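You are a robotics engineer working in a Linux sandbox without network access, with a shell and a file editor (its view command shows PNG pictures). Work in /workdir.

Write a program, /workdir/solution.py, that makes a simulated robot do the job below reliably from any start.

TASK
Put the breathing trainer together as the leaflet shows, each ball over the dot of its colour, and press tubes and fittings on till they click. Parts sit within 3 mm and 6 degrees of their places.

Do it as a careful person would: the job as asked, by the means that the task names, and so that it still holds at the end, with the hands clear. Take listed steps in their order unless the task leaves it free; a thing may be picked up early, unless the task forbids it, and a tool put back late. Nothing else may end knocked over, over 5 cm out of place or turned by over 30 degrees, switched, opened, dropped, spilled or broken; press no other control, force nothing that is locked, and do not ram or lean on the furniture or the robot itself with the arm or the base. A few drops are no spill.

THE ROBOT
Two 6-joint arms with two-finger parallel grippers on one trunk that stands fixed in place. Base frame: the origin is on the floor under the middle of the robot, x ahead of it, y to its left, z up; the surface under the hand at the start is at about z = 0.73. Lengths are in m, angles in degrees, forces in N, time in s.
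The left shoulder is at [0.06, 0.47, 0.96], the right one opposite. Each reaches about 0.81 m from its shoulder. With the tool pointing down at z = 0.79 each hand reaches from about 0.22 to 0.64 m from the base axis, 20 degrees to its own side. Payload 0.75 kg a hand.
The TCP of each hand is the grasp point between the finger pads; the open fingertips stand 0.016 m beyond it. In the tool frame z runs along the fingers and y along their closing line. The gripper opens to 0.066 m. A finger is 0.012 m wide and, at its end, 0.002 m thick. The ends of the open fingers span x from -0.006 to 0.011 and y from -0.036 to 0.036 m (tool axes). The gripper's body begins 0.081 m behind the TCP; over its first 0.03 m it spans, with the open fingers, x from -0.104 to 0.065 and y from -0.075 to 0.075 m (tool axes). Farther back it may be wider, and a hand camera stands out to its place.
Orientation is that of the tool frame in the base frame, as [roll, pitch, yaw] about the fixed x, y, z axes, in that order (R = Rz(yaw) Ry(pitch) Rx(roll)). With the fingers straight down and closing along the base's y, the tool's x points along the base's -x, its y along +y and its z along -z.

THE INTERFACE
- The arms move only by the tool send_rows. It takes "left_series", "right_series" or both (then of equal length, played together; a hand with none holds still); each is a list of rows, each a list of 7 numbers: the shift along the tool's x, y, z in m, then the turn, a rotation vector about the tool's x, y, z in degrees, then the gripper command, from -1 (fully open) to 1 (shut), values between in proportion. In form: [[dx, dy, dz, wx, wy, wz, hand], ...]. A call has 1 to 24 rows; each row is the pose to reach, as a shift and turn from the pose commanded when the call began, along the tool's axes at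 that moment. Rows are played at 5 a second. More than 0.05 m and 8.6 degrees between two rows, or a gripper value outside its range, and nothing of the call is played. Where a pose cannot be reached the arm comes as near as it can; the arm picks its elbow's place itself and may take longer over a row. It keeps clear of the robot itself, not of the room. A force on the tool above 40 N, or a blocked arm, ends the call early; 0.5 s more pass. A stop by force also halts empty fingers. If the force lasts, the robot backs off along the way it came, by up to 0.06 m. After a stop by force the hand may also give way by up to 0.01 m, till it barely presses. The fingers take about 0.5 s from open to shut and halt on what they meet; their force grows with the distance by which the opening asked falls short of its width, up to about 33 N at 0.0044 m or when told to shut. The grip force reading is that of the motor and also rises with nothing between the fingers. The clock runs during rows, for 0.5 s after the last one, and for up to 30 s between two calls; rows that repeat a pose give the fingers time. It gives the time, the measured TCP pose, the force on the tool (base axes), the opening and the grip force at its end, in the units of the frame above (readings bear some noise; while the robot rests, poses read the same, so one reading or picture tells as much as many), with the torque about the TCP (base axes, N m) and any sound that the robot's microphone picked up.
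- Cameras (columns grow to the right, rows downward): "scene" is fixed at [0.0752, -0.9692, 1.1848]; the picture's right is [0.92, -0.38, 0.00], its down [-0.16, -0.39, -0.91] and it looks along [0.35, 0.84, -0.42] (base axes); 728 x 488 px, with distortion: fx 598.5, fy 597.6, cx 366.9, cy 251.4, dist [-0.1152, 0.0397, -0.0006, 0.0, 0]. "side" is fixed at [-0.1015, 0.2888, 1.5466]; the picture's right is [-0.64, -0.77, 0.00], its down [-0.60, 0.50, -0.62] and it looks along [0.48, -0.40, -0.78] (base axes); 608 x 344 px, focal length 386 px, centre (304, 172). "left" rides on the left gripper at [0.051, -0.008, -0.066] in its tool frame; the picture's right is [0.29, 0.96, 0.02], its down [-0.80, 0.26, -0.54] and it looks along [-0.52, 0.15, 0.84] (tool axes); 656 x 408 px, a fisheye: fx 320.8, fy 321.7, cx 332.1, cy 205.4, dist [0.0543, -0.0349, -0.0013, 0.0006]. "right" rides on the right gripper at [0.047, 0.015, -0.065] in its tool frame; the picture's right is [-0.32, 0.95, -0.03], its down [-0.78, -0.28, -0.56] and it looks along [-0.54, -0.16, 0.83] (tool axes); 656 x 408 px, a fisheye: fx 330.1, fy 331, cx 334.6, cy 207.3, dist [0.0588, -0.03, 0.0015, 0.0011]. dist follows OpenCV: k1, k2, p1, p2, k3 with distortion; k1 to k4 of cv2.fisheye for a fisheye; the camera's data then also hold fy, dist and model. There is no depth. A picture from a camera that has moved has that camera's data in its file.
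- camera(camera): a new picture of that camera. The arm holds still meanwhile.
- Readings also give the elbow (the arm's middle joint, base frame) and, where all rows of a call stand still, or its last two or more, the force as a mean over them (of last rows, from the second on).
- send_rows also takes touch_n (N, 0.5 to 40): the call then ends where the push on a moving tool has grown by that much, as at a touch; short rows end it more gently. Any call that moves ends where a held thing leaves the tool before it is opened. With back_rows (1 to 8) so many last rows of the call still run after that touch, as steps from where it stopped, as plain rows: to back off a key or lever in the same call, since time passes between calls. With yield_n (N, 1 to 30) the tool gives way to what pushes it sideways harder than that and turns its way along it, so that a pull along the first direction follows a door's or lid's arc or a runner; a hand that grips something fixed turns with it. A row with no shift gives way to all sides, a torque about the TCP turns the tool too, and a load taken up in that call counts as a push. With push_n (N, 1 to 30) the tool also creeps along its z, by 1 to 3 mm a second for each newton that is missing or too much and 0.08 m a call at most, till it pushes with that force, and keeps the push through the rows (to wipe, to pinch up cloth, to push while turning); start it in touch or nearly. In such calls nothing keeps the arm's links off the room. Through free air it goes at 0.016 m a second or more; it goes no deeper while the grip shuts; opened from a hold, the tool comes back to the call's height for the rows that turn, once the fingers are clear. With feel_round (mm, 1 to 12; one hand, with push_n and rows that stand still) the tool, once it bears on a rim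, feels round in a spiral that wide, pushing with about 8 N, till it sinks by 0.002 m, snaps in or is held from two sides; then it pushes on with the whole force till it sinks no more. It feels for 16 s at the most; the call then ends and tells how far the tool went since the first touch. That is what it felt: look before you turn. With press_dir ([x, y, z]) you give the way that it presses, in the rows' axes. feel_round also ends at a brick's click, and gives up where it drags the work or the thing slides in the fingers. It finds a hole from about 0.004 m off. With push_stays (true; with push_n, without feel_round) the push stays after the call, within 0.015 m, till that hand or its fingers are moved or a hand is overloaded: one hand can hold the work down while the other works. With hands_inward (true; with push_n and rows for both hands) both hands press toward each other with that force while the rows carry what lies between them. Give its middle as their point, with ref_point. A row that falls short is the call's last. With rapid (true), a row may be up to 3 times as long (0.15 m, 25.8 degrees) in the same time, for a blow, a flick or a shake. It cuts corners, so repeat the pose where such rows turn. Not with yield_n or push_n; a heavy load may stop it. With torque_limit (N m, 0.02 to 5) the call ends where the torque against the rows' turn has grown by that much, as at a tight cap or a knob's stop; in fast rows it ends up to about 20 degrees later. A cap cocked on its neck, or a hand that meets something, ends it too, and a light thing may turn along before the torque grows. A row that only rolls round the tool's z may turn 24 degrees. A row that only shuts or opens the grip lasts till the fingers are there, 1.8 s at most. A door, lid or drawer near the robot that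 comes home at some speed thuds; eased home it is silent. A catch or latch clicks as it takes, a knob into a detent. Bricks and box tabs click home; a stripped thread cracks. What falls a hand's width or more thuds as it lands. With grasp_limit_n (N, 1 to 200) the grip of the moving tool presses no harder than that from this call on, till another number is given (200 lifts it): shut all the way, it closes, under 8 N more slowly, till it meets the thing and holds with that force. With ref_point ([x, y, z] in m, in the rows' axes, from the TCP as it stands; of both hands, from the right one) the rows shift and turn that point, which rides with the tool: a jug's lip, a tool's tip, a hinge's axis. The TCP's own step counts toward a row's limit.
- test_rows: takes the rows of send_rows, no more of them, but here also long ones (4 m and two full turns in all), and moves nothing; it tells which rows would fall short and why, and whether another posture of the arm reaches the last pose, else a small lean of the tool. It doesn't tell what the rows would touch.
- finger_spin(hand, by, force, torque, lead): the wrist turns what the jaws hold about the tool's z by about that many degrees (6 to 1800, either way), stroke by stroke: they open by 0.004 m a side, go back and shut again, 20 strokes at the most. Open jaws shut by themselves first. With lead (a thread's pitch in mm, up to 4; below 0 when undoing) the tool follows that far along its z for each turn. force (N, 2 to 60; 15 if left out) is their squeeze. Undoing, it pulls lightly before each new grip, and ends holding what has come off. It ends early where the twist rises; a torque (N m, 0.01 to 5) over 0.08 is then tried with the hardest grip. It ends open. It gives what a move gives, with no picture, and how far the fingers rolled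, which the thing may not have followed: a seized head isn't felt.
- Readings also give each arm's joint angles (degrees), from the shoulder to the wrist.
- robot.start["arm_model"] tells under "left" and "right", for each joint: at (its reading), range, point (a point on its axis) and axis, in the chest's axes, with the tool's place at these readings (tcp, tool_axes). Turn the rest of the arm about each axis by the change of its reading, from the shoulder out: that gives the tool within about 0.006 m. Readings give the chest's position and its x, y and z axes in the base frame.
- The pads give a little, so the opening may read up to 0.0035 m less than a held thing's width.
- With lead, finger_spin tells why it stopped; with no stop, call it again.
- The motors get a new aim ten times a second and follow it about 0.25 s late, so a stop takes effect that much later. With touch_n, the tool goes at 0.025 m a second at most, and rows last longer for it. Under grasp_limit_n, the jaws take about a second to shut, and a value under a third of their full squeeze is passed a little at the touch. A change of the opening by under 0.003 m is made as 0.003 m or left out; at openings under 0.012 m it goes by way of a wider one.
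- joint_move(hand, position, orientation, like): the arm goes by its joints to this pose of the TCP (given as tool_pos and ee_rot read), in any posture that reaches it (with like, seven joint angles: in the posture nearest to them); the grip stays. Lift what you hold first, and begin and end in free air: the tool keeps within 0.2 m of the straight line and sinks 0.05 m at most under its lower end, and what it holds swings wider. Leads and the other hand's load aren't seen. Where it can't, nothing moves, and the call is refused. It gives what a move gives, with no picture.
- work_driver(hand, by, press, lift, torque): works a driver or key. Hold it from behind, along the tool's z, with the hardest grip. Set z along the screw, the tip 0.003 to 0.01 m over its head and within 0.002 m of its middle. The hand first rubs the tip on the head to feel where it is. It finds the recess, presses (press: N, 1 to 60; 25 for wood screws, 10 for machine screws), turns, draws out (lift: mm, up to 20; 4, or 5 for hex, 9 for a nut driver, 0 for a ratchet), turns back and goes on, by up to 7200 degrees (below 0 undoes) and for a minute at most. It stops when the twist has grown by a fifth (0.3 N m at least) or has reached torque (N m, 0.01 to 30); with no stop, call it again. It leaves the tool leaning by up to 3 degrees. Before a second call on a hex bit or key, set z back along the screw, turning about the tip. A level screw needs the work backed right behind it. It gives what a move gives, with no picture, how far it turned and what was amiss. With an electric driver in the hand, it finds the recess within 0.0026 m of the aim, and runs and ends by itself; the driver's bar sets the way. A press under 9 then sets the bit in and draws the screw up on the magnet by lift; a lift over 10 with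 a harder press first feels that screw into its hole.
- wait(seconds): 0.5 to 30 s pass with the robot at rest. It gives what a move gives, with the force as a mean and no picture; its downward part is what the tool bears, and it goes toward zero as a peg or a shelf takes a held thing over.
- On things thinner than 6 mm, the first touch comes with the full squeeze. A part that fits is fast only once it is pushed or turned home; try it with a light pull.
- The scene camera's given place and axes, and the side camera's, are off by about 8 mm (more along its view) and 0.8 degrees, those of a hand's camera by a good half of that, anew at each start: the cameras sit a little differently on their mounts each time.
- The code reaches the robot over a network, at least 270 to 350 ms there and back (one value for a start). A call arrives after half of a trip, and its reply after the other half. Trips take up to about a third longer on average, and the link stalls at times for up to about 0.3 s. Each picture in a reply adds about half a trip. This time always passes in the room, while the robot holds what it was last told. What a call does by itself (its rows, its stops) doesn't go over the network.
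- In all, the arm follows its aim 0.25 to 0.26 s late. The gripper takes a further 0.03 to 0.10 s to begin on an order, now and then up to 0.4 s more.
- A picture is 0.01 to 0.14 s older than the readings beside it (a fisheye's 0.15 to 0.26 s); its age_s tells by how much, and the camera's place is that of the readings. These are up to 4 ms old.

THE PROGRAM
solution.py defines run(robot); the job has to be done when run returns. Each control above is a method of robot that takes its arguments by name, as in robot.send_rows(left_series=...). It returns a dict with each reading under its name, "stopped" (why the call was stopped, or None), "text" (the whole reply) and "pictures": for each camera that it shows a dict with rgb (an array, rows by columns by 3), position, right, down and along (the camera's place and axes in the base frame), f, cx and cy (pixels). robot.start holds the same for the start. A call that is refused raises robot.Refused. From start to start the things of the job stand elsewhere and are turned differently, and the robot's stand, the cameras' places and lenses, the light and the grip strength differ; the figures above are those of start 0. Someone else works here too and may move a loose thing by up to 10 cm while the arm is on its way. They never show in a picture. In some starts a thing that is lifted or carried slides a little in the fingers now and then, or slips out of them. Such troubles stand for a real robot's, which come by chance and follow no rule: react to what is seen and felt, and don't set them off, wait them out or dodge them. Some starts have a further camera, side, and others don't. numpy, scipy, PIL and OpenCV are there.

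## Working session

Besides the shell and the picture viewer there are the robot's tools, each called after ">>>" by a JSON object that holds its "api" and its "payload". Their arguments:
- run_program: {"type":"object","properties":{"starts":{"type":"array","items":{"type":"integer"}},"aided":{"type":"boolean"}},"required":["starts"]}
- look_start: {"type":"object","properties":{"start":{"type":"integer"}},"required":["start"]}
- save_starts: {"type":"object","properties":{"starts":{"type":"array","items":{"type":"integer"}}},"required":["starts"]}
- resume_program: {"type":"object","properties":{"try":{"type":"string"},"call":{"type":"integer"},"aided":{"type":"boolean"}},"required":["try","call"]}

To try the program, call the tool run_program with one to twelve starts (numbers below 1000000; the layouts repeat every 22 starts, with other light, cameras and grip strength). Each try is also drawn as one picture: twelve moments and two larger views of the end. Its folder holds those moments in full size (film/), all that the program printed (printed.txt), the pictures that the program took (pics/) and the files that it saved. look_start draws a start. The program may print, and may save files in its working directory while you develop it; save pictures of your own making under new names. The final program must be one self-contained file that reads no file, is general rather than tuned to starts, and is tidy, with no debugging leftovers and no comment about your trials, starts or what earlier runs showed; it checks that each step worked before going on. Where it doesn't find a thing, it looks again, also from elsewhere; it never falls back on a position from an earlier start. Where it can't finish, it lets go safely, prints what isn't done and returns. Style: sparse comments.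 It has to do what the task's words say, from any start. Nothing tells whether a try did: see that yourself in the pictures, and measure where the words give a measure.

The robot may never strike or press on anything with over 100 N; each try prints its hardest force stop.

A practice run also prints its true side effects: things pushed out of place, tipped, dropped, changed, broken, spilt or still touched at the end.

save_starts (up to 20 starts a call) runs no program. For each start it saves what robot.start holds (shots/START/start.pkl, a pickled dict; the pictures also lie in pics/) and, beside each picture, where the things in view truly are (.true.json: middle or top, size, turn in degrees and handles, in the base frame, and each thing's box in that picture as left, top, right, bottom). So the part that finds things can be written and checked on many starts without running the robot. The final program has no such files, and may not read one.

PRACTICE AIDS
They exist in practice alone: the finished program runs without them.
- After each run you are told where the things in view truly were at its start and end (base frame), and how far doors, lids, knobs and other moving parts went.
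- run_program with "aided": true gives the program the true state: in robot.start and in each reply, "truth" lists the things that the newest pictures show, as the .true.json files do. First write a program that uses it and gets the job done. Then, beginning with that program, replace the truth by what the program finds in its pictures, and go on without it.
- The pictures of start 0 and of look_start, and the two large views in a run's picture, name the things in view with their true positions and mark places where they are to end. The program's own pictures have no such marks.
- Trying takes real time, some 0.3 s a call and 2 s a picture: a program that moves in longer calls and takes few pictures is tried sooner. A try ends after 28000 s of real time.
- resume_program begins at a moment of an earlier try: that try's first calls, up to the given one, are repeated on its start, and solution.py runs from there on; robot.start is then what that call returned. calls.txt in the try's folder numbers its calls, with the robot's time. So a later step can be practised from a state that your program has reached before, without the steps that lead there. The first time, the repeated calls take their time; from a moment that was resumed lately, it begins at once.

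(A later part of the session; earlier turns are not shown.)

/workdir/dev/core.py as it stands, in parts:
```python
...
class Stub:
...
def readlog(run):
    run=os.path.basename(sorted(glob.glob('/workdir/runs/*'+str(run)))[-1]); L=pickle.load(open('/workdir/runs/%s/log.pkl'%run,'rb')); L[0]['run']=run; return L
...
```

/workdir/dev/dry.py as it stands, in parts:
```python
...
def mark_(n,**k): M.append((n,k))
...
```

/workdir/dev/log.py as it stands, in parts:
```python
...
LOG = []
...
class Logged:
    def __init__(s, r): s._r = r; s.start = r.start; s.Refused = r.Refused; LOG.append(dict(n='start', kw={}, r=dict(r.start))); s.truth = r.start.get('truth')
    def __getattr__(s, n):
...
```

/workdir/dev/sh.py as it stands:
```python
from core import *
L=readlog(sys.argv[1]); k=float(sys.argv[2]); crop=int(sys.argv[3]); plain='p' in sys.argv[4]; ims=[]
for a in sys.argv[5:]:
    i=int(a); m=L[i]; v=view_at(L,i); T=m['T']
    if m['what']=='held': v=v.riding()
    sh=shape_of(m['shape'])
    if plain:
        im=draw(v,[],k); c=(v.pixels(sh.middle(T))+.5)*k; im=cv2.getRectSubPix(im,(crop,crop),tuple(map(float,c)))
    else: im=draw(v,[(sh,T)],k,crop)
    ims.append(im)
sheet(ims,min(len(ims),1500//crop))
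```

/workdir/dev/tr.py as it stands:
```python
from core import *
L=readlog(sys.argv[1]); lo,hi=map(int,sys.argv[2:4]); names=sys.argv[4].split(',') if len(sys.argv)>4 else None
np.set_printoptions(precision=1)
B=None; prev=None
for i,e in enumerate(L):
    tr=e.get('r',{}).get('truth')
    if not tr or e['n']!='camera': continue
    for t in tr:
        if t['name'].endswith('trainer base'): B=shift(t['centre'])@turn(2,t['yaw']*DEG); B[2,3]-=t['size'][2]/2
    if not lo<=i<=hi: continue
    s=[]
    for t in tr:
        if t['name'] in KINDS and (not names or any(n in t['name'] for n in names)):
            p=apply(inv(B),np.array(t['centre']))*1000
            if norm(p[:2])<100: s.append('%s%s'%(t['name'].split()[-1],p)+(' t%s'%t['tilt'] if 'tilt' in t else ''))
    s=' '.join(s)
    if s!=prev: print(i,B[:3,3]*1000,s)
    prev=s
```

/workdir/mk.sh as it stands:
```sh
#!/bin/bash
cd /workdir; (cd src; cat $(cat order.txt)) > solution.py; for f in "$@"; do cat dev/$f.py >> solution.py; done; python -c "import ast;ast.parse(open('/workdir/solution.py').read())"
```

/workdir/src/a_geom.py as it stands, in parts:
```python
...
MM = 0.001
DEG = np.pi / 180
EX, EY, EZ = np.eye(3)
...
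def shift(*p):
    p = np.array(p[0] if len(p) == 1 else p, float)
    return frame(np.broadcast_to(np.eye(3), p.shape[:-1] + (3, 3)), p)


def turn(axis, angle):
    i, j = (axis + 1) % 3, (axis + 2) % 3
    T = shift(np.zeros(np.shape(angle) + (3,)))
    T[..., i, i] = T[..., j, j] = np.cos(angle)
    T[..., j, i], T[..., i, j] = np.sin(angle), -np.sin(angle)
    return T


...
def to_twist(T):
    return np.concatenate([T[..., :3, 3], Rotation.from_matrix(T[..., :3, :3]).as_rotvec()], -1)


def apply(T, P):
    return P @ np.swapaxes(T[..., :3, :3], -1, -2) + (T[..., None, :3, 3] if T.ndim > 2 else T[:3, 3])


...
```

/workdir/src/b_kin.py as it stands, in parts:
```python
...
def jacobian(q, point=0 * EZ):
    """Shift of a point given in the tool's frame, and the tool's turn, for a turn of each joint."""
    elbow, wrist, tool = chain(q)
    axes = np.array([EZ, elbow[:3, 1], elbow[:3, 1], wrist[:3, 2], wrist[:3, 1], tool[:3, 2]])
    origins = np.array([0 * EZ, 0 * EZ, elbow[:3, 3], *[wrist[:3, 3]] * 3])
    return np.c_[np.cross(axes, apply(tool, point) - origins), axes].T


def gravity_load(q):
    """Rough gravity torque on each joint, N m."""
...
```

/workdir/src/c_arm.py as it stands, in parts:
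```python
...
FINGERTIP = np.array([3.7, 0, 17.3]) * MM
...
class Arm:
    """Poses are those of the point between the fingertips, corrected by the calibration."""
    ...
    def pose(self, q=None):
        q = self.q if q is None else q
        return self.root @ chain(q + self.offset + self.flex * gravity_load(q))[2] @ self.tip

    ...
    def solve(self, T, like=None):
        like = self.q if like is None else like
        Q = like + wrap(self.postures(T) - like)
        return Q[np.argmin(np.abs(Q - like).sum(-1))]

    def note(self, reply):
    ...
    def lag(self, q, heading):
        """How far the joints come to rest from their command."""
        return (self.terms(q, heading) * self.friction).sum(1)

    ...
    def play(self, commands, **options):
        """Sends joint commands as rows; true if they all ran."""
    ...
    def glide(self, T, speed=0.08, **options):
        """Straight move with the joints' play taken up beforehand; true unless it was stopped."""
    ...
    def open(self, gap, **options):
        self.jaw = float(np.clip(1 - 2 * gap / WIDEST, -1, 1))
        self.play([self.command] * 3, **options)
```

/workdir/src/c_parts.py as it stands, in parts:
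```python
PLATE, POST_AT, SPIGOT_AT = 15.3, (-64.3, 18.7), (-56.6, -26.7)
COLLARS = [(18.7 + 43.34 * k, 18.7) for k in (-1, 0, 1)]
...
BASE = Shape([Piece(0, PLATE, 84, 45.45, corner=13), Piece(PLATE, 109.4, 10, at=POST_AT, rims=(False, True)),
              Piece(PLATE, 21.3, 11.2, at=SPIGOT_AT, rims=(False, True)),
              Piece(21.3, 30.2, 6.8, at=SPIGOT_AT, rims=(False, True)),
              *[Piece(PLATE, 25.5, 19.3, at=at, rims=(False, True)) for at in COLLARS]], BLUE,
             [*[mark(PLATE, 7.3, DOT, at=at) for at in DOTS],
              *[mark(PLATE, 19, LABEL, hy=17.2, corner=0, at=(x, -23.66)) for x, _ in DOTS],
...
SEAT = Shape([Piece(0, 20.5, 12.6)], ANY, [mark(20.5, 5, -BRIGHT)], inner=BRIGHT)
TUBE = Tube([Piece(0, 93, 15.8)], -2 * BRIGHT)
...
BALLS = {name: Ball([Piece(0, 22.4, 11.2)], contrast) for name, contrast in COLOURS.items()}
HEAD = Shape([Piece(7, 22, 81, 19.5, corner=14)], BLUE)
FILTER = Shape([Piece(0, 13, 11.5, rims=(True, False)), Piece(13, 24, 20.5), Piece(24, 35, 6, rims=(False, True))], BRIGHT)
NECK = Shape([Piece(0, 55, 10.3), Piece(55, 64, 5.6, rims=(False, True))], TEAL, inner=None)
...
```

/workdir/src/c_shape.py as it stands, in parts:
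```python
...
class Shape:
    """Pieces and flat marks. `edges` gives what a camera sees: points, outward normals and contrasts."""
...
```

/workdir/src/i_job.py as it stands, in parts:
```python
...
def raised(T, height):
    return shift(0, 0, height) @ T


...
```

View /workdir/tmp/a.png

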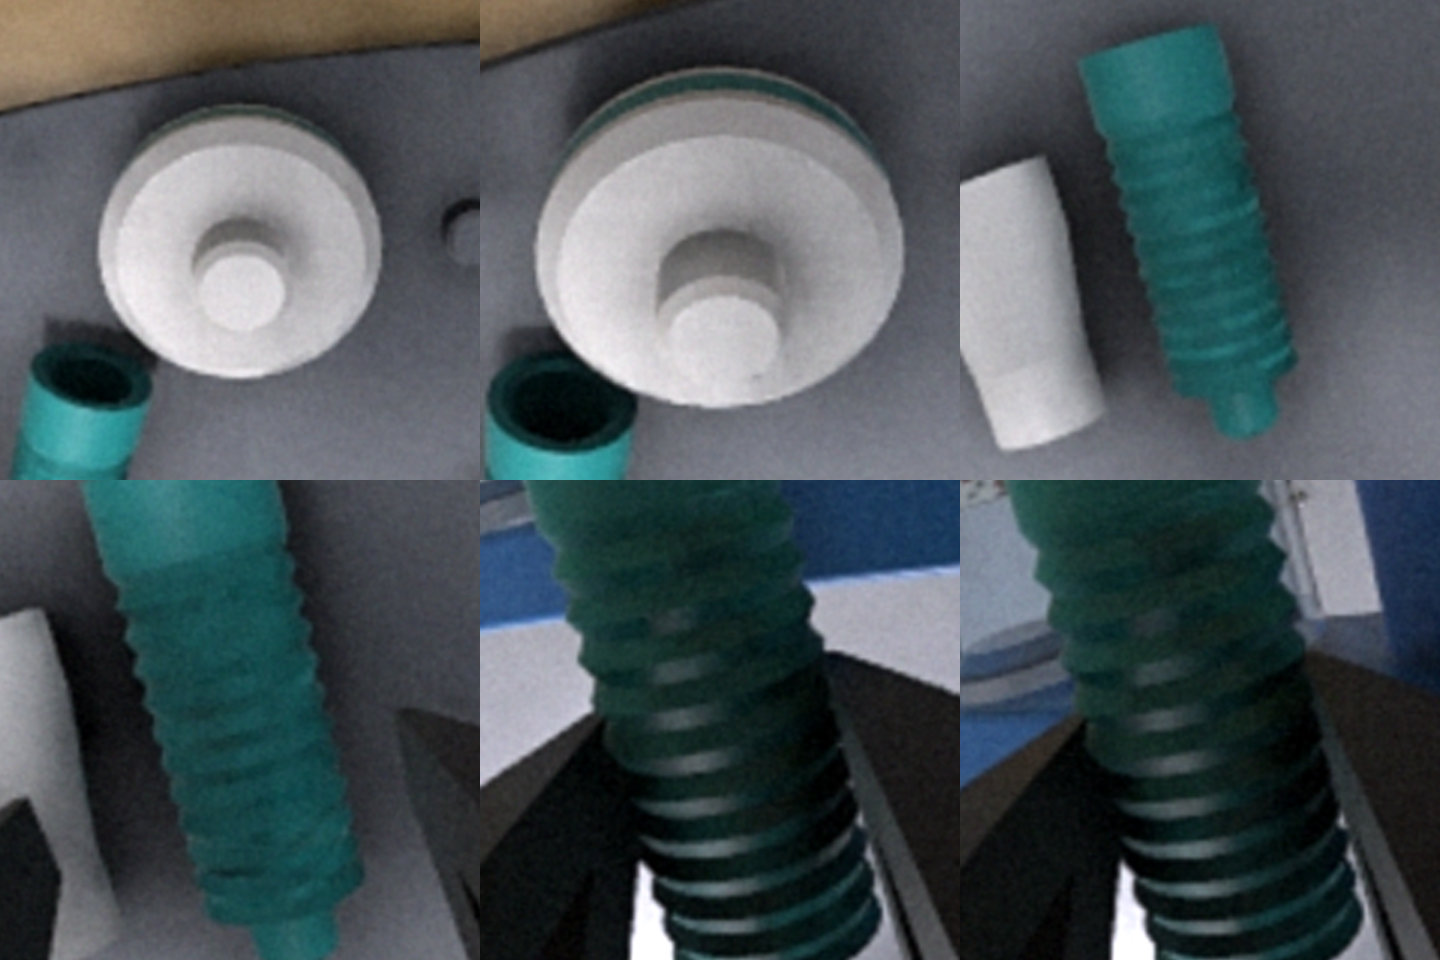

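```bash
cd /workdir/dev
cat > rs.py <<'E'
from core import *
import base64
L=readlog(sys.argv[1]); i=int(sys.argv[2]); m=dict(L[i])
print('call',sum(e['n']!='mark' and 'refused' not in e for e in L[1:i]))
open('/workdir/dev/state.py','w').write('\nimport base64, pickle\nSTATE = pickle.loads(base64.b64decode(%r))\n'%base64.b64encode(pickle.dumps(m)))
E
python rs.py 012_start115 408
cat > x6.py <<'E'

def main(robot):
    arm = Arm(robot, STATE['side']); arm.__dict__.update(STATE['cal']); arm.command = STATE['command']; arm.jaw = 1.0; Shape.scale = STATE['scale']
    goal = STATE['goal']; print((arm.q - STATE['q']) / DEG)
    arm.heading = np.sign(arm.solve(goal) - arm.q)
    arm.glide(raised(goal, 0 * MM), speed=0.02)
    q0 = arm.q.copy(); T0 = arm.pose(); c0 = arm.command.copy()
    lever = jacobian(q0, FINGERTIP - 8 * MM * EZ)[2]
    print('lever', lever, 'heading', arm.heading, 'lag', (q0 - c0) / DEG, (T0 - goal)[:3, 3] * 1e3)
    def cmd(F):
        load = gravity_load(q0) + F * lever
        return q0 - arm.friction[:, 0] * load - arm.friction[:, 3] + np.eye(6)[1] * (arm.friction[:, 1] + arm.friction[:, 2] * np.abs(gravity_load(q0)))
    last = c0
    for F in (0, 3, 6, 9, 12, 15, 18, 21, 24, 28, 32, 36, 40, 30, 20, 10, 0):
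        c = cmd(F); done = arm.play([last + (c - last) * u for u in (.33, .66, 1, 1, 1)]); last = c
        r = LOG[-1]['r']
        print(F, 'dq', (arm.q - q0) / DEG, 'dp', ((arm.pose() - T0)[:3, 3] * 1e3).round(1), 'F', np.round(r['left_mean force'], 1), r.get('heard') or '', [t['tilt'] for t in r['truth'] if 'clear' in t['name']])
        mark_('F', F=F, arm=arm)
        if not done: print(arm.stopped); break
E
cd ..; ./mk.sh state x6 log
```

```text
call 273
```

>>> {"api": "resume_program", "payload": {"try": "012_start115", "call": 273, "aided": true}}

```text
start 115: the program ran to its end; ended at 469 s after 0 calls; force stops 0; side effects: bt tube1 is still touched; picture: runs/013_start115/film.png
truly, at the start (base frame, m): breathing trainer base middle [0.422, -0.078, 0.796], turned 24.0 degrees; ball seat middle [0.387, 0.256, 0.753], turned -143.0 degrees; red ball middle [0.364, 0.112, 0.756], turned -117.0 degrees; ball seat middle [0.439, 0.191, 0.755], turned 29.0 degrees; yellow ball middle [0.356, 0.15, 0.758], turned 156.0 degrees; ball seat middle [0.401, 0.034, 0.752], turned 71.0 degrees; green ball middle [0.3, 0.255, 0.75], turned -61.0 degrees; clear tube middle [0.549, 0.287, 0.756], turned -120.0 degrees; clear tube middle [0.436, 0.13, 0.761], turned 63.0 degrees; clear tube middle [0.603, 0.14, 0.759], turned -69.0 degrees; trainer head middle [0.278, -0.35, 0.756], turned 94.0 degrees; round filter middle [0.37, -0.384, 0.763], turned -44.0 degrees; ribbed neck middle [0.405, -0.324, 0.756], turned -16.0 degrees; flat mouthpiece middle [0.439, -0.331, 0.753], turned -12.0 degrees; white tube board middle [0.443, 0.14, 0.746], turned -97.0 degrees; grey fittings board middle [0.376, -0.309, 0.745], turned -80.0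 degrees
truly, at the end (base frame, m): breathing trainer base middle [0.321, -0.084, 0.796], turned 38.0 degrees; ball seat middle [0.289, -0.084, 0.767], turned -5.0 degrees; red ball middle [0.364, 0.112, 0.756], turned -117.0 degrees; ball seat middle [0.36, -0.029, 0.767], turned 79.0 degrees; yellow ball middle [0.356, 0.15, 0.758], turned 156.0 degrees; ball seat middle [0.325, -0.057, 0.767], turned 115.0 degrees; green ball middle [0.3, 0.255, 0.75], turned -61.0 degrees; clear tube middle [0.327, -0.056, 0.83], turned -94.0 degrees; clear tube middle [0.436, 0.13, 0.761], turned 63.0 degrees; clear tube middle [0.289, -0.084, 0.805], turned 42.0 degrees; trainer head middle [0.278, -0.35, 0.756], turned 94.0 degrees; round filter middle [0.37, -0.384, 0.763], turned -44.0 degrees; ribbed neck middle [0.405, -0.324, 0.756], turned -16.0 degrees; flat mouthpiece middle [0.439, -0.331, 0.753], turned -12.0 degrees; grey fittings board middle [0.376, -0.309, 0.745], turned -80.0 degrees; white tube board middle [0.443, 0.14, 0.746], turned -97.0 degrees
Traceback (most recent call last):
  File "solution.py", line 1428, in run
    try: main(Logged(robot))
         ~~~~^^^^^^^^^^^^^^^
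  File "solution.py", line 1383, in main
    arm = Arm(robot, STATE['side']); arm.__dict__.update(STATE['cal']); arm.command = STATE['command']; arm.jaw = 1.0; Shape.scale = STATE['scale']
  File "solution.py", line 162, in __init__
    self.eye = inv(self.shoulder @ chain(self.q)[2] @ shift(FINGERTIP)) @ camera_frame(start["pictures"][side])
                                                                                       ~~~~~~~~~~~~~~~~~^^^^^^
KeyError: 'left'
```

```bash
cd /workdir/dev; cat > rs.py <<'E'
from core import *
import base64
L=readlog(sys.argv[1]); i=int(sys.argv[2]); m=dict(L[i])
s=L[0]['r']; m['start']=dict(arm_model=s['arm_model'],pictures={k:dict(p,rgb=None) for k,p in s['pictures'].items()}); m['start']['chest position']=s['chest position']
print('call',sum(e['n']!='mark' and 'refused' not in e for e in L[1:i]))
open('/workdir/dev/state.py','w').write('\nimport base64, pickle\nSTATE = pickle.loads(base64.b64decode(%r))\n'%base64.b64encode(pickle.dumps(m)))
E
python rs.py 012_start115 408
sed -i 's/s._r = r; s.start = r.start;/s._r = r; s.start = dict(r.start, **globals().get("STATE", {}).get("start", {}));/; s/kw={}, r=dict(r.start))/kw={}, r=dict(s.start))/' log.py; cd ..; ./mk.sh state x6 log
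```

```text
call 273
```

>>> {"api": "resume_program", "payload": {"try": "012_start115", "call": 273, "aided": true}}

```text
start 115: the program ran to its end; ended at 505 s after 18 calls; force stops 0; side effects: bt tube1 is still touched; picture: runs/014_start115/film.png
truly, at the start (base frame, m): breathing trainer base middle [0.422, -0.078, 0.796], turned 24.0 degrees; ball seat middle [0.387, 0.256, 0.753], turned -143.0 degrees; red ball middle [0.364, 0.112, 0.756], turned -117.0 degrees; ball seat middle [0.439, 0.191, 0.755], turned 29.0 degrees; yellow ball middle [0.356, 0.15, 0.758], turned 156.0 degrees; ball seat middle [0.401, 0.034, 0.752], turned 71.0 degrees; green ball middle [0.3, 0.255, 0.75], turned -61.0 degrees; clear tube middle [0.549, 0.287, 0.756], turned -120.0 degrees; clear tube middle [0.436, 0.13, 0.761], turned 63.0 degrees; clear tube middle [0.603, 0.14, 0.759], turned -69.0 degrees; trainer head middle [0.278, -0.35, 0.756], turned 94.0 degrees; round filter middle [0.37, -0.384, 0.763], turned -44.0 degrees; ribbed neck middle [0.405, -0.324, 0.756], turned -16.0 degrees; flat mouthpiece middle [0.439, -0.331, 0.753], turned -12.0 degrees; white tube board middle [0.443, 0.14, 0.746], turned -97.0 degrees; grey fittings board middle [0.376, -0.309, 0.745], turned -80.0 degrees
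truly, at the end (base frame, m): breathing trainer base middle [0.322, -0.084, 0.796], turned 38.0 degrees; ball seat middle [0.29, -0.084, 0.767], turned -5.0 degrees; red ball middle [0.364, 0.112, 0.756], turned -117.0 degrees; ball seat middle [0.361, -0.03, 0.767], turned 79.0 degrees; yellow ball middle [0.356, 0.15, 0.758], turned 156.0 degrees; ball seat middle [0.326, -0.057, 0.767], turned 116.0 degrees; green ball middle [0.3, 0.255, 0.75], turned -61.0 degrees; clear tube middle [0.325, -0.057, 0.805], turned -94.0 degrees; clear tube middle [0.436, 0.13, 0.761], turned 63.0 degrees; clear tube middle [0.29, -0.084, 0.805], turned 42.0 degrees; trainer head middle [0.278, -0.35, 0.756], turned 94.0 degrees; round filter middle [0.37, -0.384, 0.763], turned -44.0 degrees; ribbed neck middle [0.405, -0.324, 0.756], turned -16.0 degrees; flat mouthpiece middle [0.439, -0.331, 0.753], turned -12.0 degrees; grey fittings board middle [0.376, -0.309, 0.745], turned -80.0 degrees; white tube board middle [0.443, 0.14, 0.746], turned -97.0 degrees
[ 0.01  0.03 -0.08  0.02  0.01 -0.05]
lever [-0.   -0.56 -0.27 -0.17  0.11 -0.  ] heading [-1.  1. -1. -1. -1.  1.] lag [ 0.07  0.49  0.58  0.75  0.28 -0.32] [-0.9  -0.16  0.63]
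0 dq [-0.01 -0.06  0.14 -0.11 -0.1   0.23] dp [-0.  -0.1  0.1] F [-1.6  1.   1.7]  [180, 90, 180]
3 dq [ 0.   -0.04  0.2  -0.24 -0.13  0.19] dp [ 0.1 -0.1 -0.1] F [-3.3  3.3  5.2]  [180, 90, 180]
6 dq [ 0.01  0.03  0.11 -0.29 -0.07  0.06] dp [ 0.2 -0.3 -0. ] F [-2.6  2.1  6.4]  [180, 90, 180]
9 dq [-0.04  0.06 -0.18  0.13 -0.07 -0.3 ] dp [ 0.1 -0.5 -0.2] F [-4.   2.6  9.7]  [180, 90, 180]
12 dq [-0.04  0.06 -0.16  0.13 -0.07 -0.31] dp [ 0.1 -0.4 -0.3] F [ 0.4  0.1 10.7]  [180, 90, 180]
15 dq [-0.06 -0.07  0.13 -0.05 -0.35 -0.34] dp [ 0.3 -0.6 -0.4] F [ 2.  -1.3 14.3]  [180, 90, 180]
18 dq [-0.06 -0.01 -0.01  0.03 -0.26 -0.4 ] dp [ 0.3 -0.6 -0.4] F [-1.3  1.  16.7]  [180, 90, 180]
21 dq [-0.06  0.   -0.01  0.02 -0.26 -0.35] dp [ 0.3 -0.6 -0.5] F [-0.6  1.  18.7]  [180, 90, 180]
24 dq [-0.06  0.02 -0.04  0.02 -0.26 -0.4 ] dp [ 0.3 -0.7 -0.5] F [-2.   2.3 20.9]  [180, 90, 180]
28 dq [-0.13 -0.01 -0.01  0.27 -0.48 -0.55] dp [ 0.  -0.9 -1.5] F [ 0.   2.7 24.1] snap [180, 90, 180]
32 dq [-0.15 -0.03 -0.07  0.37 -0.54 -0.68] dp [ 0.2 -1.  -1.5] F [-1.3  5.2 29.1]  [180, 90, 180]
36 dq [-0.17 -0.1  -0.08  0.57 -0.65 -0.87] dp [ 0.2 -1.  -1.6] F [-6.9  8.  31.1]  [180, 90, 180]
40 dq [-0.18 -0.06 -0.21  0.73 -0.61 -0.99] dp [ 0.2 -1.  -1.7] F [-4.2  6.6 35.1]  [180, 90, 180]
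30 dq [-0.19 -0.05 -0.24  0.74 -0.61 -1.07] dp [ 0.2 -1.1 -1.7] F [-1.4  3.  27.7]  [180, 90, 180]
20 dq [-0.18 -0.03 -0.32  0.81 -0.52 -1.11] dp [ 0.1 -1.  -1.6] F [-4.2  4.4 19.2]  [180, 90, 180]
10 dq [-0.13 -0.01 -0.03  0.29 -0.48 -0.68] dp [ 0.  -0.9 -1.5] F [ 0.8 -0.9  8.8]  [180, 90, 180]
0 dq [-0.12 -0.01  0.03  0.18 -0.43 -0.52] dp [-0.1 -0.8 -1.4] F [ 0.1 -0.4  1.2]  [180, 90, 180]
```

```bash
cd /workdir/dev
sed -i "s/if not tr or e\['n'\]!='camera': continue/if not tr: continue/" tr.py; python tr.py 012_start115 120 135 seat;python tr.py 012_start115 268 282 seat; python tr.py 012_start118 60 150 seat | head -30; python tr.py 012_start115 336 348 tube;  python tr.py 012_start115 815 835 neck,filter; python sh.py 012_start115 4 740 p 83 109 119 120
```

```text
121 [344.  -78.  738.5] seat[-23.7  18.9  43.5] t2
122 [344.  -78.  738.5] seat[-25.9  19.1  41.5] t1
123 [344.  -78.  738.5] seat[-26.2  20.4  41.5] t2
125 [344.  -78.  738.5] seat[-25.   18.5  35.5] t1
127 [345.  -80.  738.5] seat[-26.4  18.2  35.5] t9
129 [345.  -80.  738.5] seat[-26.4  18.2  31.5] t16
131 [346.  -82.  738.5] seat[-26.4  18.2  31.5] t15
133 [344.  -82.  738.5] seat[-26.2  18.6  30.5] t11
270 [316.  -74.  738.5] seat[-26.   18.7  28.5] t0 seat[63.3 18.8 42.5] t0 seat[19.2 19.6 28.5] t0
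272 [316.  -75.  738.5] seat[-25.4  19.6  28.5] t0 seat[64.7 19.1 36.5] t2 seat[19.8 20.4 28.5] t0
274 [316.  -75.  738.5] seat[-25.4  19.6  28.5] t0 seat[63.6 17.4 31.5] t15 seat[19.2 19.6 28.5] t0
276 [316.  -76.  738.5] seat[-24.9  20.4  28.5] t0 seat[63.6 17.4 31.5] t16 seat[19.8 20.4 28.5] t0
278 [316.  -76.  738.5] seat[-25.4  19.6  28.5] t0 seat[63.6 17.4 31.5] t17 seat[19.8 20.4 28.5] t0
280 [319.  -78.  738.5] seat[-25.   20.1  28.5] t0 seat[63.2 17.5 32.5] t19 seat[19.4 19.2 28.5] t0
61 [ 375. -128.  729.] 
103 [332. -72. 729.] seat[-23.5  17.6  81. ] t1
104 [332. -72. 729.] seat[-23.5  17.6  82. ] t1
112 [332. -72. 729.] seat[-24.2  18.9  52. ] t0
121 [332. -72. 729.] seat[-25.4  18.3  42. ] t1
122 [332. -72. 729.] seat[-26.4  18.6  41. ] t1
123 [332. -72. 729.] seat[-25.1  16.1  40. ] t1
125 [332. -72. 729.] seat[-25.4  18.3  35. ] t3
127 [332. -73. 729.] seat[-24.5  18.   28. ] t0
129 [333. -75. 729.] seat[-25.4  18.3  28. ] t0
131 [334. -78. 729.] seat[-24.5  18.   28. ] t0
133 [334. -78. 729.] seat[-24.2  18.4  28. ] t0
146 [335. -79. 729.] seat[-24.8  19.7  28. ] t0
147 [326. -79. 793.] seat[-25.1  19.2  28. ] t0
148 [326. -80. 795.] seat[-24.5  18.   27. ] t0
337 [318.  -78.  738.5] tube[-24.8  18.7  93.5] t177
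338 [318.  -78.  738.5] tube[-24.6  17.3  92.5] t177
339 [318.  -78.  738.5] tube[-24.4  20.9  88.5] t178
341 [318.  -78.  738.5] tube[-24.2  19.5  76.5] t178
343 [318.  -79.  738.5] tube[-23.4  18.9  76.5] t178
345 [319.  -79.  738.5] tube[-24.8  18.7  66.5] t180
347 [321.  -83.  738.5] tube[-25.2  19.7  66.5] t180
815 [327.  -81.  738.5] filter[-58.  -27.1  44.5] t0 neck[-59.2 -28.7 107.5] t0
824 [327.  -81.  738.5] filter[-58.  -27.1  44.5] t0 neck[-57.6 -24.9  98.5] t2
826 [327.  -81.  738.5] filter[-58.  -27.1  44.5] t0 neck[-56.2 -24.7  96.5] t2
828 [327.  -81.  738.5] filter[-58.  -27.1  44.5] t0 neck[-56.2 -24.7  96.5] t1
830 [327.  -81.  738.5] filter[-58.  -27.1  44.5] t0 neck[-53.9 -21.4  95.5] t6
832 [327.  -81.  738.5] filter[-58.  -27.1  44.5] t0 neck[-54.3 -18.6  88.5] t17
```

View /workdir/tmp/a.png

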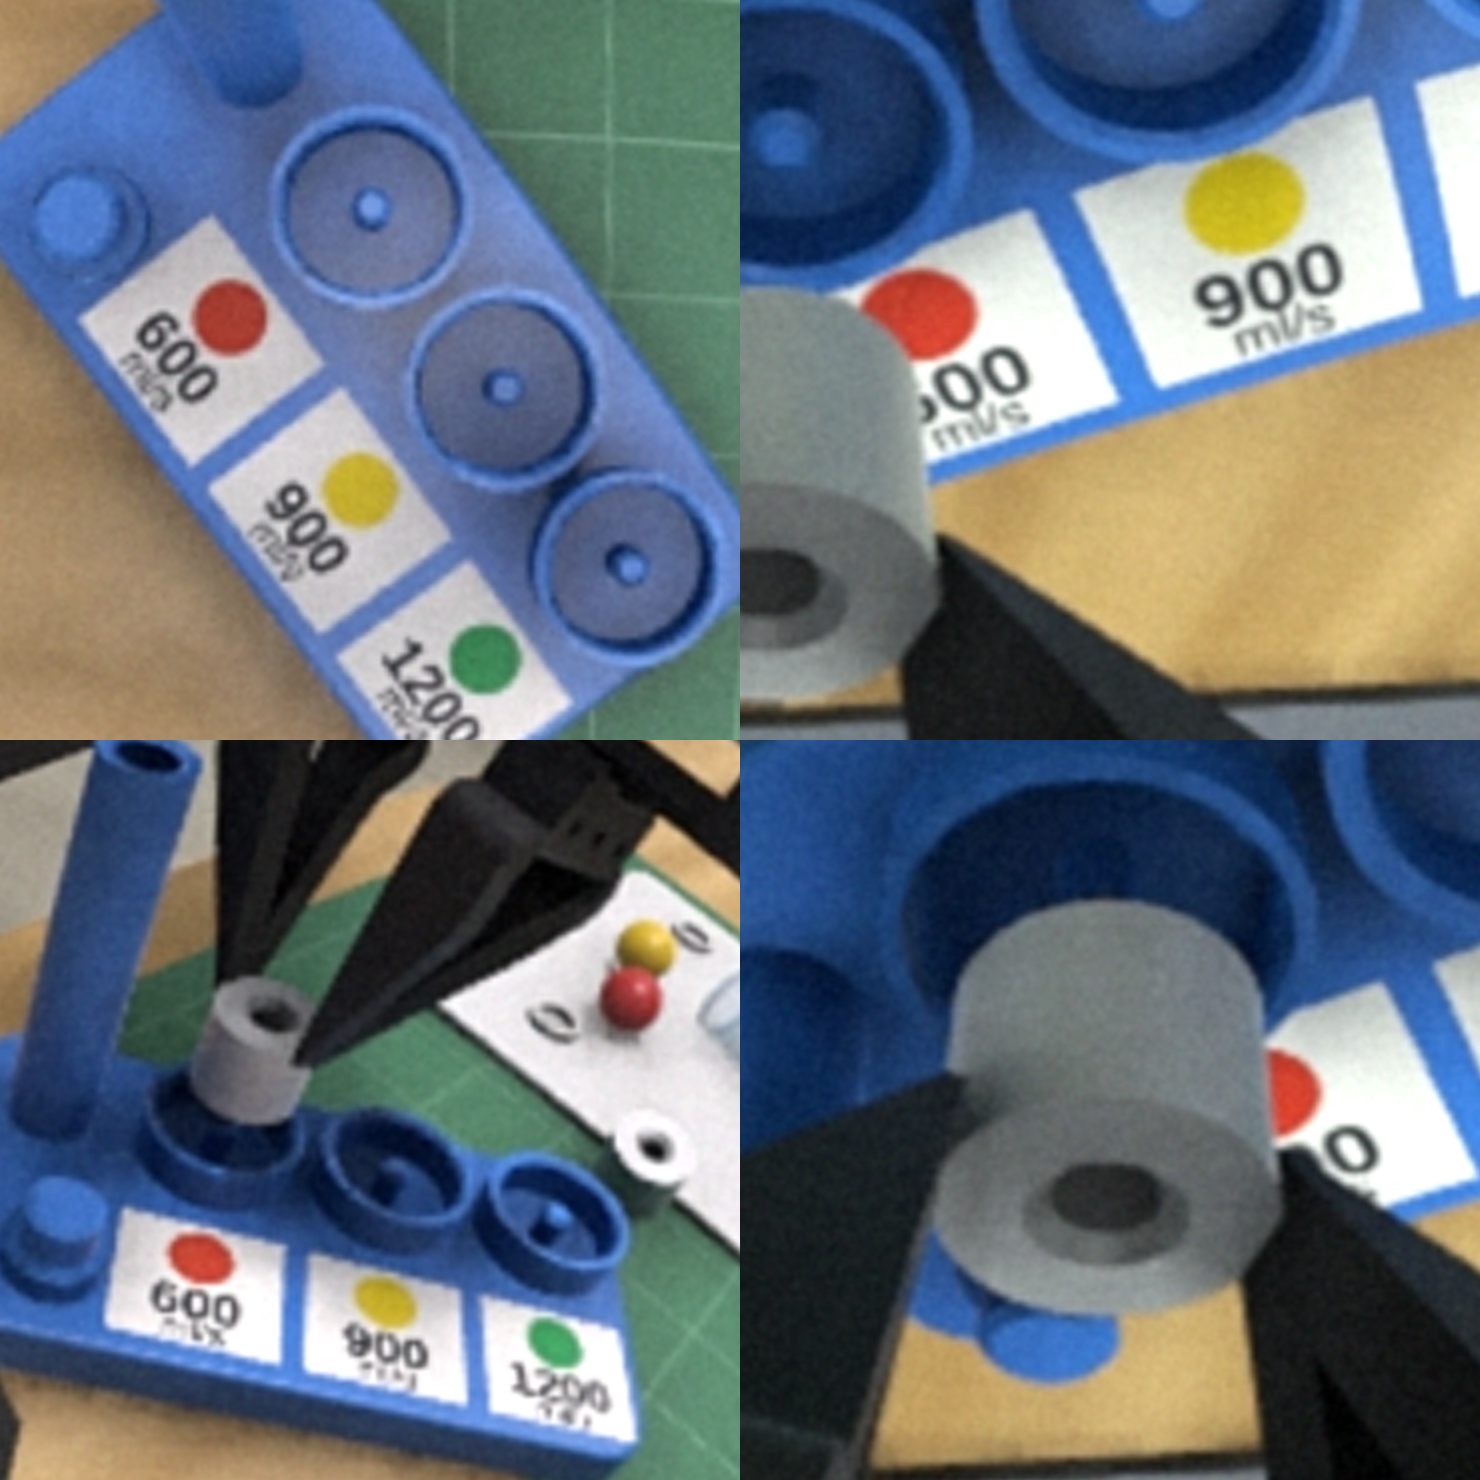

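```bash
cd /workdir/dev; cat > x7.py <<'E'

def bearing(arm, q, point, force):
    lever = jacobian(q, apply(arm.tip, point))[2]
    return q - arm.lag(q, np.eye(6)[1]) - arm.friction[:, 0] * force * lever
def sway(arm, T, point, radius, force):
    q = arm.solve(T)
    play = -(arm.lag(q, np.ones(6)) - arm.lag(q, np.zeros(6)))
    J = jacobian(q, apply(arm.tip, point)) * np.array([1, 1, 0.5, 0.04, 0.04, 0.04])[:, None]
    ease = np.array([1, 0.02, 0.3, 2, 2, 2])
    M = ease[:, None] * np.linalg.solve((J * ease).T @ (J * ease) + 0.003 * np.eye(6), (J * ease).T)[:, :2]
    if not hasattr(arm, 'told'): arm.told = 1; print((M * MM / DEG).T, (jacobian(q, apply(arm.tip, point)) @ M)[:3].T, play / DEG)
    size = norm(M, axis=1)
    M = M * (radius + play * np.minimum(size * radius / play, 1) / size)[:, None]
    t = np.arange(1, 23) * np.pi / 4
    swell = np.interp(t, [0, 2 * np.pi, 4 * np.pi, t[-1]], [0.3, 1, 1, 0])
    c = bearing(arm, q, point, force)
    arm.play([*(c + (swell * [np.cos(t), np.sin(t)]).T @ M.T), c])
    arm.heading = np.eye(6)[1]
def main(robot):
    arm = Arm(robot, STATE['side']); arm.__dict__.update(STATE['cal']); arm.command = STATE['command']; arm.jaw = 1.0; Shape.scale = STATE['scale']
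    goal = STATE['goal']; shape = BALLS.get(STATE['shape']) or globals()[STATE['shape']]
    entry = {SEAT: 7, TUBE: 20.5, NECK: 11, FILTER: 9, HEAD: 7}[shape] * MM
    name = {SEAT: 'ball seat', TUBE: 'clear tube', NECK: 'ribbed neck', FILTER: 'round filter', HEAD: 'trainer head'}[shape]
    arm.heading = np.sign(arm.solve(goal) - arm.q)
    arm.glide(raised(goal, entry + 8 * MM))
    def truth():
        tr = robot.truth; b = next(t for t in tr if t['name'].endswith('trainer base')); B = shift(b['centre']) @ turn(2, b['yaw'] * DEG)
        t = min((t for t in tr if t['name'] == name), key=lambda t: norm(np.array(t['centre'][:2]) - arm.pose()[:2, 3]))
        return B, np.array(t['centre']), min(t['tilt'], 180 - t['tilt'])
    B0, c, _ = truth(); point = apply(inv(arm.pose()), c - shape.size(shape.height / 2) * EZ)
    for k, r in enumerate([0, 0, 1.5, 1.5, 1.5, 1.5, 3, 3, 3, 3, 4.5, 4.5, 4.5, 4.5]):
        a = k * np.pi / 2 + .5
        G = shift(r * MM * np.cos(a), r * MM * np.sin(a), 0) @ shift(truth()[0][:3, 3] - B0[:3, 3]) @ goal
        arm.glide(raised(G, entry + 3 * MM)); out = []
        for step in range(8):
            z = (arm.pose() - G)[2, 3]
            if z < 2.5 * MM: break
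            if step and z > last - 2.5 * MM:
                rad = (2 + 1.5 * sum(o[0] == 's' for o in out)) * MM
                if rad > 5.5 * MM: break
                sway(arm, raised(G, z), point, rad, 2.5); tag = 's'
            else:
                arm.learn = lambda m: None
                arm.glide(raised(G, max(z - 8 * MM, -1 * MM)), speed=0.015); tag = 'g'
                del arm.learn
            last = z
            out.append(tag + '%.1f/%d' % ((arm.pose() - G)[2, 3] * 1e3, truth()[2]))
        print(r, ' '.join(out), ((truth()[0] - B0)[:2, 3] * 1e3).round())
        arm.glide(raised(arm.pose(), entry + 8 * MM - (arm.pose() - G)[2, 3]))
E
cd ..; ./mk.sh state x7 log
```

```text
(no output)
```

>>> {"api": "resume_program", "payload": {"try": "012_start115", "call": 273, "aided": true}}

```text
start 115: the program ran to its end; ended at 768 s after 99 calls; force stops 0; side effects: bt tube1 is still touched; picture: runs/015_start115/film.png
truly, at the start (base frame, m): breathing trainer base middle [0.422, -0.078, 0.796], turned 24.0 degrees; ball seat middle [0.387, 0.256, 0.753], turned -143.0 degrees; red ball middle [0.364, 0.112, 0.756], turned -117.0 degrees; ball seat middle [0.439, 0.191, 0.755], turned 29.0 degrees; yellow ball middle [0.356, 0.15, 0.758], turned 156.0 degrees; ball seat middle [0.401, 0.034, 0.752], turned 71.0 degrees; green ball middle [0.3, 0.255, 0.75], turned -61.0 degrees; clear tube middle [0.549, 0.287, 0.756], turned -120.0 degrees; clear tube middle [0.436, 0.13, 0.761], turned 63.0 degrees; clear tube middle [0.603, 0.14, 0.759], turned -69.0 degrees; trainer head middle [0.278, -0.35, 0.756], turned 94.0 degrees; round filter middle [0.37, -0.384, 0.763], turned -44.0 degrees; ribbed neck middle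 [0.405, -0.324, 0.756], turned -16.0 degrees; flat mouthpiece middle [0.439, -0.331, 0.753], turned -12.0 degrees; white tube board middle [0.443, 0.14, 0.746], turned -97.0 degrees; grey fittings board middle [0.376, -0.309, 0.745], turned -80.0 degrees
truly, at the end (base frame, m): breathing trainer base middle [0.325, -0.08, 0.796], turned 39.0 degrees; ball seat middle [0.294, -0.082, 0.767], turned -4.0 degrees; red ball middle [0.364, 0.112, 0.756], turned -117.0 degrees; ball seat middle [0.362, -0.025, 0.767], turned 81.0 degrees; yellow ball middle [0.356, 0.15, 0.758], turned 156.0 degrees; ball seat middle [0.328, -0.053, 0.767], turned 111.0 degrees; green ball middle [0.3, 0.255, 0.75], turned -61.0 degrees; clear tube middle [0.328, -0.047, 0.834], turned -94.0 degrees; clear tube middle [0.436, 0.13, 0.761], turned 63.0 degrees; clear tube middle [0.294, -0.081, 0.805], turned 44.0 degrees; trainer head middle [0.278, -0.35, 0.756], turned 94.0 degrees; round filter middle [0.37, -0.384, 0.763], turned -44.0 degrees; ribbed neck middle [0.405, -0.324, 0.756], turned -16.0 degrees; flat mouthpiece middle [0.439, -0.331, 0.753], turned -12.0 degrees; grey fittings board middle [0.376, -0.309, 0.745], turned -80.0 degrees; white tube board middle [0.443, 0.14, 0.746], turned -97.0 degrees
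[[ 0.06 -0.   -0.01 -0.04 -0.09  0.06]
 [ 0.09 -0.    0.01  0.12  0.19 -0.05]] [[ 0.98  0.01  0.  ]
 [ 0.01  0.97 -0.04]] [0.12 0.89 0.29 0.28 0.33 0.17]
0 g16.3/0 g9.8/0 g10.0/1 s3.9/0 g0.7/0 [1. 2.]
0 g20.8/1 s20.4/1 s16.8/0 g10.8/1 g10.4/1 s6.0/0 g0.8/0 [4. 3.]
1.5 g17.7/1 g12.3/1 g9.8/1 s5.3/1 g0.7/0 [4. 3.]
1.5 g20.9/1 g20.9/1 s20.8/1 s20.8/1 s20.9/0 [4. 3.]
1.5 g20.8/0 g20.6/0 s20.8/1 s20.7/0 s20.6/0 [4. 3.]
1.5 g20.9/1 g20.7/1 s20.8/1 s20.8/1 s20.5/1 [4. 3.]
3 g16.2/1 g10.4/0 g10.4/0 s5.1/1 g0.6/0 [5. 4.]
3 g20.9/1 g20.7/1 s20.7/1 s20.7/1 s20.4/2 [5. 4.]
3 g20.5/2 g20.5/2 s20.1/1 s20.3/1 s19.9/1 [4. 4.]
3 g20.0/1 g19.9/1 s20.0/1 s20.2/1 s20.0/1 [5. 4.]
4.5 g14.4/1 g6.1/1 g0.1/1 [5. 4.]
4.5 g20.3/1 g20.1/1 s20.0/1 s20.1/1 s20.0/1 [4. 4.]
4.5 g20.1/1 g20.0/1 s20.0/0 s20.1/1 s19.9/1 [4. 4.]
4.5 g20.0/1 g19.9/1 s20.1/1 s20.2/1 s20.0/1 [4. 4.]
```

```bash
cd /workdir/dev; cat > t7.py <<'E'
from core import *
np.set_printoptions(precision=1)
exec(open('state.py').read())
L=readlog(sys.argv[1]); a=Arm(Stub(L[0]['r']),STATE['side']); a.__dict__.update(STATE['cal'])
for i,e in enumerate(L[:int(sys.argv[2])]):
    if 'r' not in e: continue
    r=e['r']; a.note(r); P=a.pose()
    g=lambda n: min((t for t in r['truth'] if n in t['name']),key=lambda t:norm(np.array(t['centre'][:2])-P[:2,3]))
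    t,s=g(sys.argv[3]),g(sys.argv[4])
    print(i,len(e['kw'].get(a.side+'_series',[])),(P-STATE['goal'])[:3,3]*1e3,to_twist(P@inv(STATE['goal']))[3:]/DEG,np.subtract(t['centre'],s['centre'])*1e3,t['tilt'],np.array(s['centre'][:2])*1e3,a.force)
E
python t7.py 015_start115 36 'clear tube' seat
```

```text
0 0 [ 0.8  0.  24.6] [-0.2 -0.   0.1] [ 2.  1. 63.] 179 [325. -57.] [-1.2  2.1  0.8]
1 3 [-1.1  1.  28. ] [-0.   0.2 -0.2] [ 0.  2. 67.] 180 [325. -57.] [ 4.1 -4.  -4.3]
2 3 [-0.6 -0.  24.7] [-0.1  0.2 -0. ] [ 1.  1. 63.] 180 [325. -57.] [-3.8  3.1  1.8]
3 4 [-0.2  0.2 16.3] [-0.   0.3 -0.1] [ 1.  1. 55.] 180 [325. -57.] [-3.5  4.2  1.8]
4 4 [-0.2 -1.   9.8] [0.  0.5 0. ] [ 0.  0. 49.] 180 [325. -57.] [-2.1  2.7  3.7]
5 5 [ 0.6 -1.3 10. ] [0.1 1.1 0.4] [ 1.  0. 49.] 179 [325. -57.] [-3.1  5.1  9.6]
6 23 [-0.9  1.2  3.9] [ 0.4  0.  -0.1] [-1.  1. 43.] 180 [326. -56.] [-3.3  1.4  0.9]
7 4 [-0.1  0.2  0.7] [0.1 0.4 0.3] [ 0.  1. 39.] 180 [326. -56.] [-4.1  5.1  4.3]
8 4 [-0.3  0.5 28. ] [0.1 0.4 0.1] [ 1.  1. 66.] 180 [325. -56.] [ 4.9 -4.7 -2.7]
9 3 [ 1.9  1.5 22.3] [-0.2 -0.4 -0. ] [ 3.  2. 61.] 179 [325. -56.] [1.  0.7 0.4]
10 5 [ 3.6  0.7 20.8] [-0.4  0.4  0.7] [ 4.  1. 59.] 179 [325. -56.] [-0.6  1.6  5.7]
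11 23 [ 2.   1.5 20.4] [-0.1  0.9  0.5] [ 3.  2. 59.] 179 [325. -56.] [0.2 0.5 7. ]
12 23 [-0.7  2.1 16.8] [ 0.3  0.  -0.3] [-1.  2. 55.] 180 [326. -55.] [ 1.  -0.1  0.8]
13 5 [ 0.8  0.7 10.8] [-0.2  0.   0. ] [ 1.  0. 50.] 179 [326. -55.] [-1.7  0.8  1.1]
14 5 [ 1.   0.  10.4] [-0.2  0.3  0.4] [ 1.  0. 49.] 179 [326. -56.] [-3.6  5.   8. ]
15 23 [0.2 4.3 6. ] [ 0.5  0.2 -0.2] [ 0.  1. 45.] 180 [326. -52.] [-0.8  2.6  0.8]
16 5 [2.  1.7 0.8] [0.2 0.3 0.4] [ 1.  0. 39.] 180 [327. -54.] [-0.9  2.5  1.6]
17 4 [ 0.5  2.2 27.7] [0.3 0.3 0.4] [ 0.  1. 66.] 180 [327. -54.] [ 5.8 -4.8 -2.7]
18 3 [ 0.5  2.9 23.2] [ 0.1  0.2 -0.2] [ 0.  1. 62.] 179 [327. -54.] [-3.   3.6  1.9]
19 5 [ 3.   1.3 17.7] [-0.1 -0.   0.2] [ 0. -1. 56.] 179 [329. -54.] [-3.1  2.3  1.2]
20 4 [ 3.2  1.3 12.3] [-0.1 -0.2  0.1] [ 0.  0. 51.] 179 [329. -55.] [-0.8  0.9  1.6]
21 5 [3.1 1.9 9.8] [-0.3  0.3  0.1] [ 0.  1. 48.] 179 [329. -55.] [-4.8  5.3  4.8]
22 23 [1.8 3.5 5.3] [ 0.3 -0.1 -0.1] [ 0.  2. 44.] 179 [328. -54.] [-1.4  1.5  1.3]
23 5 [2.7 2.4 0.7] [0.4 0.4 0.1] [ 1.  1. 39.] 180 [328. -54.] [-4.7  5.2  2.8]
24 4 [ 2.4  2.4 27.6] [ 0.4  0.5 -0. ] [ 0.  1. 66.] 180 [328. -54.] [ 5.3 -4.7 -3.9]
25 3 [ 3.8  1.2 24.3] [0.  0.1 0.1] [ 2.  0. 63.] 179 [328. -54.] [-4.9  5.5  1.2]
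26 4 [ 4.9  0.3 20.9] [-0.2  0.3  0.3] [ 3. -2. 60.] 179 [328. -54.] [-5.8  5.   4.9]
27 5 [ 5.9 -0.1 20.9] [-0.3  0.7  0.6] [ 3. -2. 60.] 179 [329. -54.] [-4.6  4.5  8.8]
28 23 [ 5.   1.1 20.8] [-0.2  0.6  0.1] [ 3. -2. 59.] 179 [328. -53.] [-2.1  2.   5.6]
29 23 [ 4.7  0.9 20.8] [-0.3  0.5  0.2] [ 3. -2. 59.] 179 [328. -53.] [-1.7  1.8  4.7]
30 23 [ 3.9  1.3 20.9] [0.  0.8 0. ] [ 2. -1. 59.] 180 [328. -53.] [-1.2  0.5  5.8]
31 3 [ 3.8  1.5 27.8] [0.1 0.8 0.2] [ 2. -1. 66.] 180 [328. -53.] [ 5.7 -4.6 -3.7]
32 3 [ 5.4  3.8 23.4] [ 0.1 -0.1 -0.1] [ 4.  1. 62.] 179 [328. -53.] [ 0.6 -1.3  0.4]
33 5 [ 6.4  2.1 20.8] [-0.2  0.4  0.4] [ 5.  1. 59.] 180 [328. -54.] [-4.2  5.8  6.2]
34 5 [ 7.7  2.  20.6] [-0.4  0.8  0.7] [ 5.  0. 59.] 180 [328. -54.] [0.  1.1 8. ]
35 23 [ 6.4  2.6 20.8] [-0.5  0.6  0.2] [ 5.  0. 59.] 179 [328. -53.] [-0.4  0.9  4.9]
```

```bash
cd /workdir/dev; python rs.py 012_start115 124; sed -i 's/\[0, 0, 1.5, 1.5, 1.5, 1.5, 3, 3, 3, 3, 4.5, 4.5, 4.5, 4.5\]/[0, 0, 0, 0, 1, 1, 1, 1, 2, 2, 2, 2, 3, 3, 3, 3]/; s/point, rad, 2.5)/point, rad, 1.2)/' x7.py
python - <<'E'
s=open('/workdir/dev/x7.py').read()
s=s.replace("shift(truth()[0][:3, 3] - B0[:3, 3]) @ goal","shift(*(spot() - truth()[1] + arm.pose()[:3, 3] - goal[:3, 3])[:2], 0) @ goal")
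s=s.replace("    B0, c, _ = truth();","    spot = lambda: apply(truth()[0], BASE.size([*{SEAT: COLLARS[0], TUBE: COLLARS[1], HEAD: (-1.1, 18.7)}.get(shape, SPIGOT_AT), 0]))\n    B0, c, _ = truth();")
s=s.replace("out.append(tag + '%.1f/%d' % ((arm.pose() - G)[2, 3] * 1e3, truth()[2]))","out.append(tag + '%.1f/%d/%.0f' % ((arm.pose() - G)[2, 3] * 1e3, truth()[2], 1e3 * norm((spot() - truth()[1])[:2])))")
open('/workdir/dev/x7.py','w').write(s)
E
cd ..; ./mk.sh state x7 log
```

```text
call 101
```

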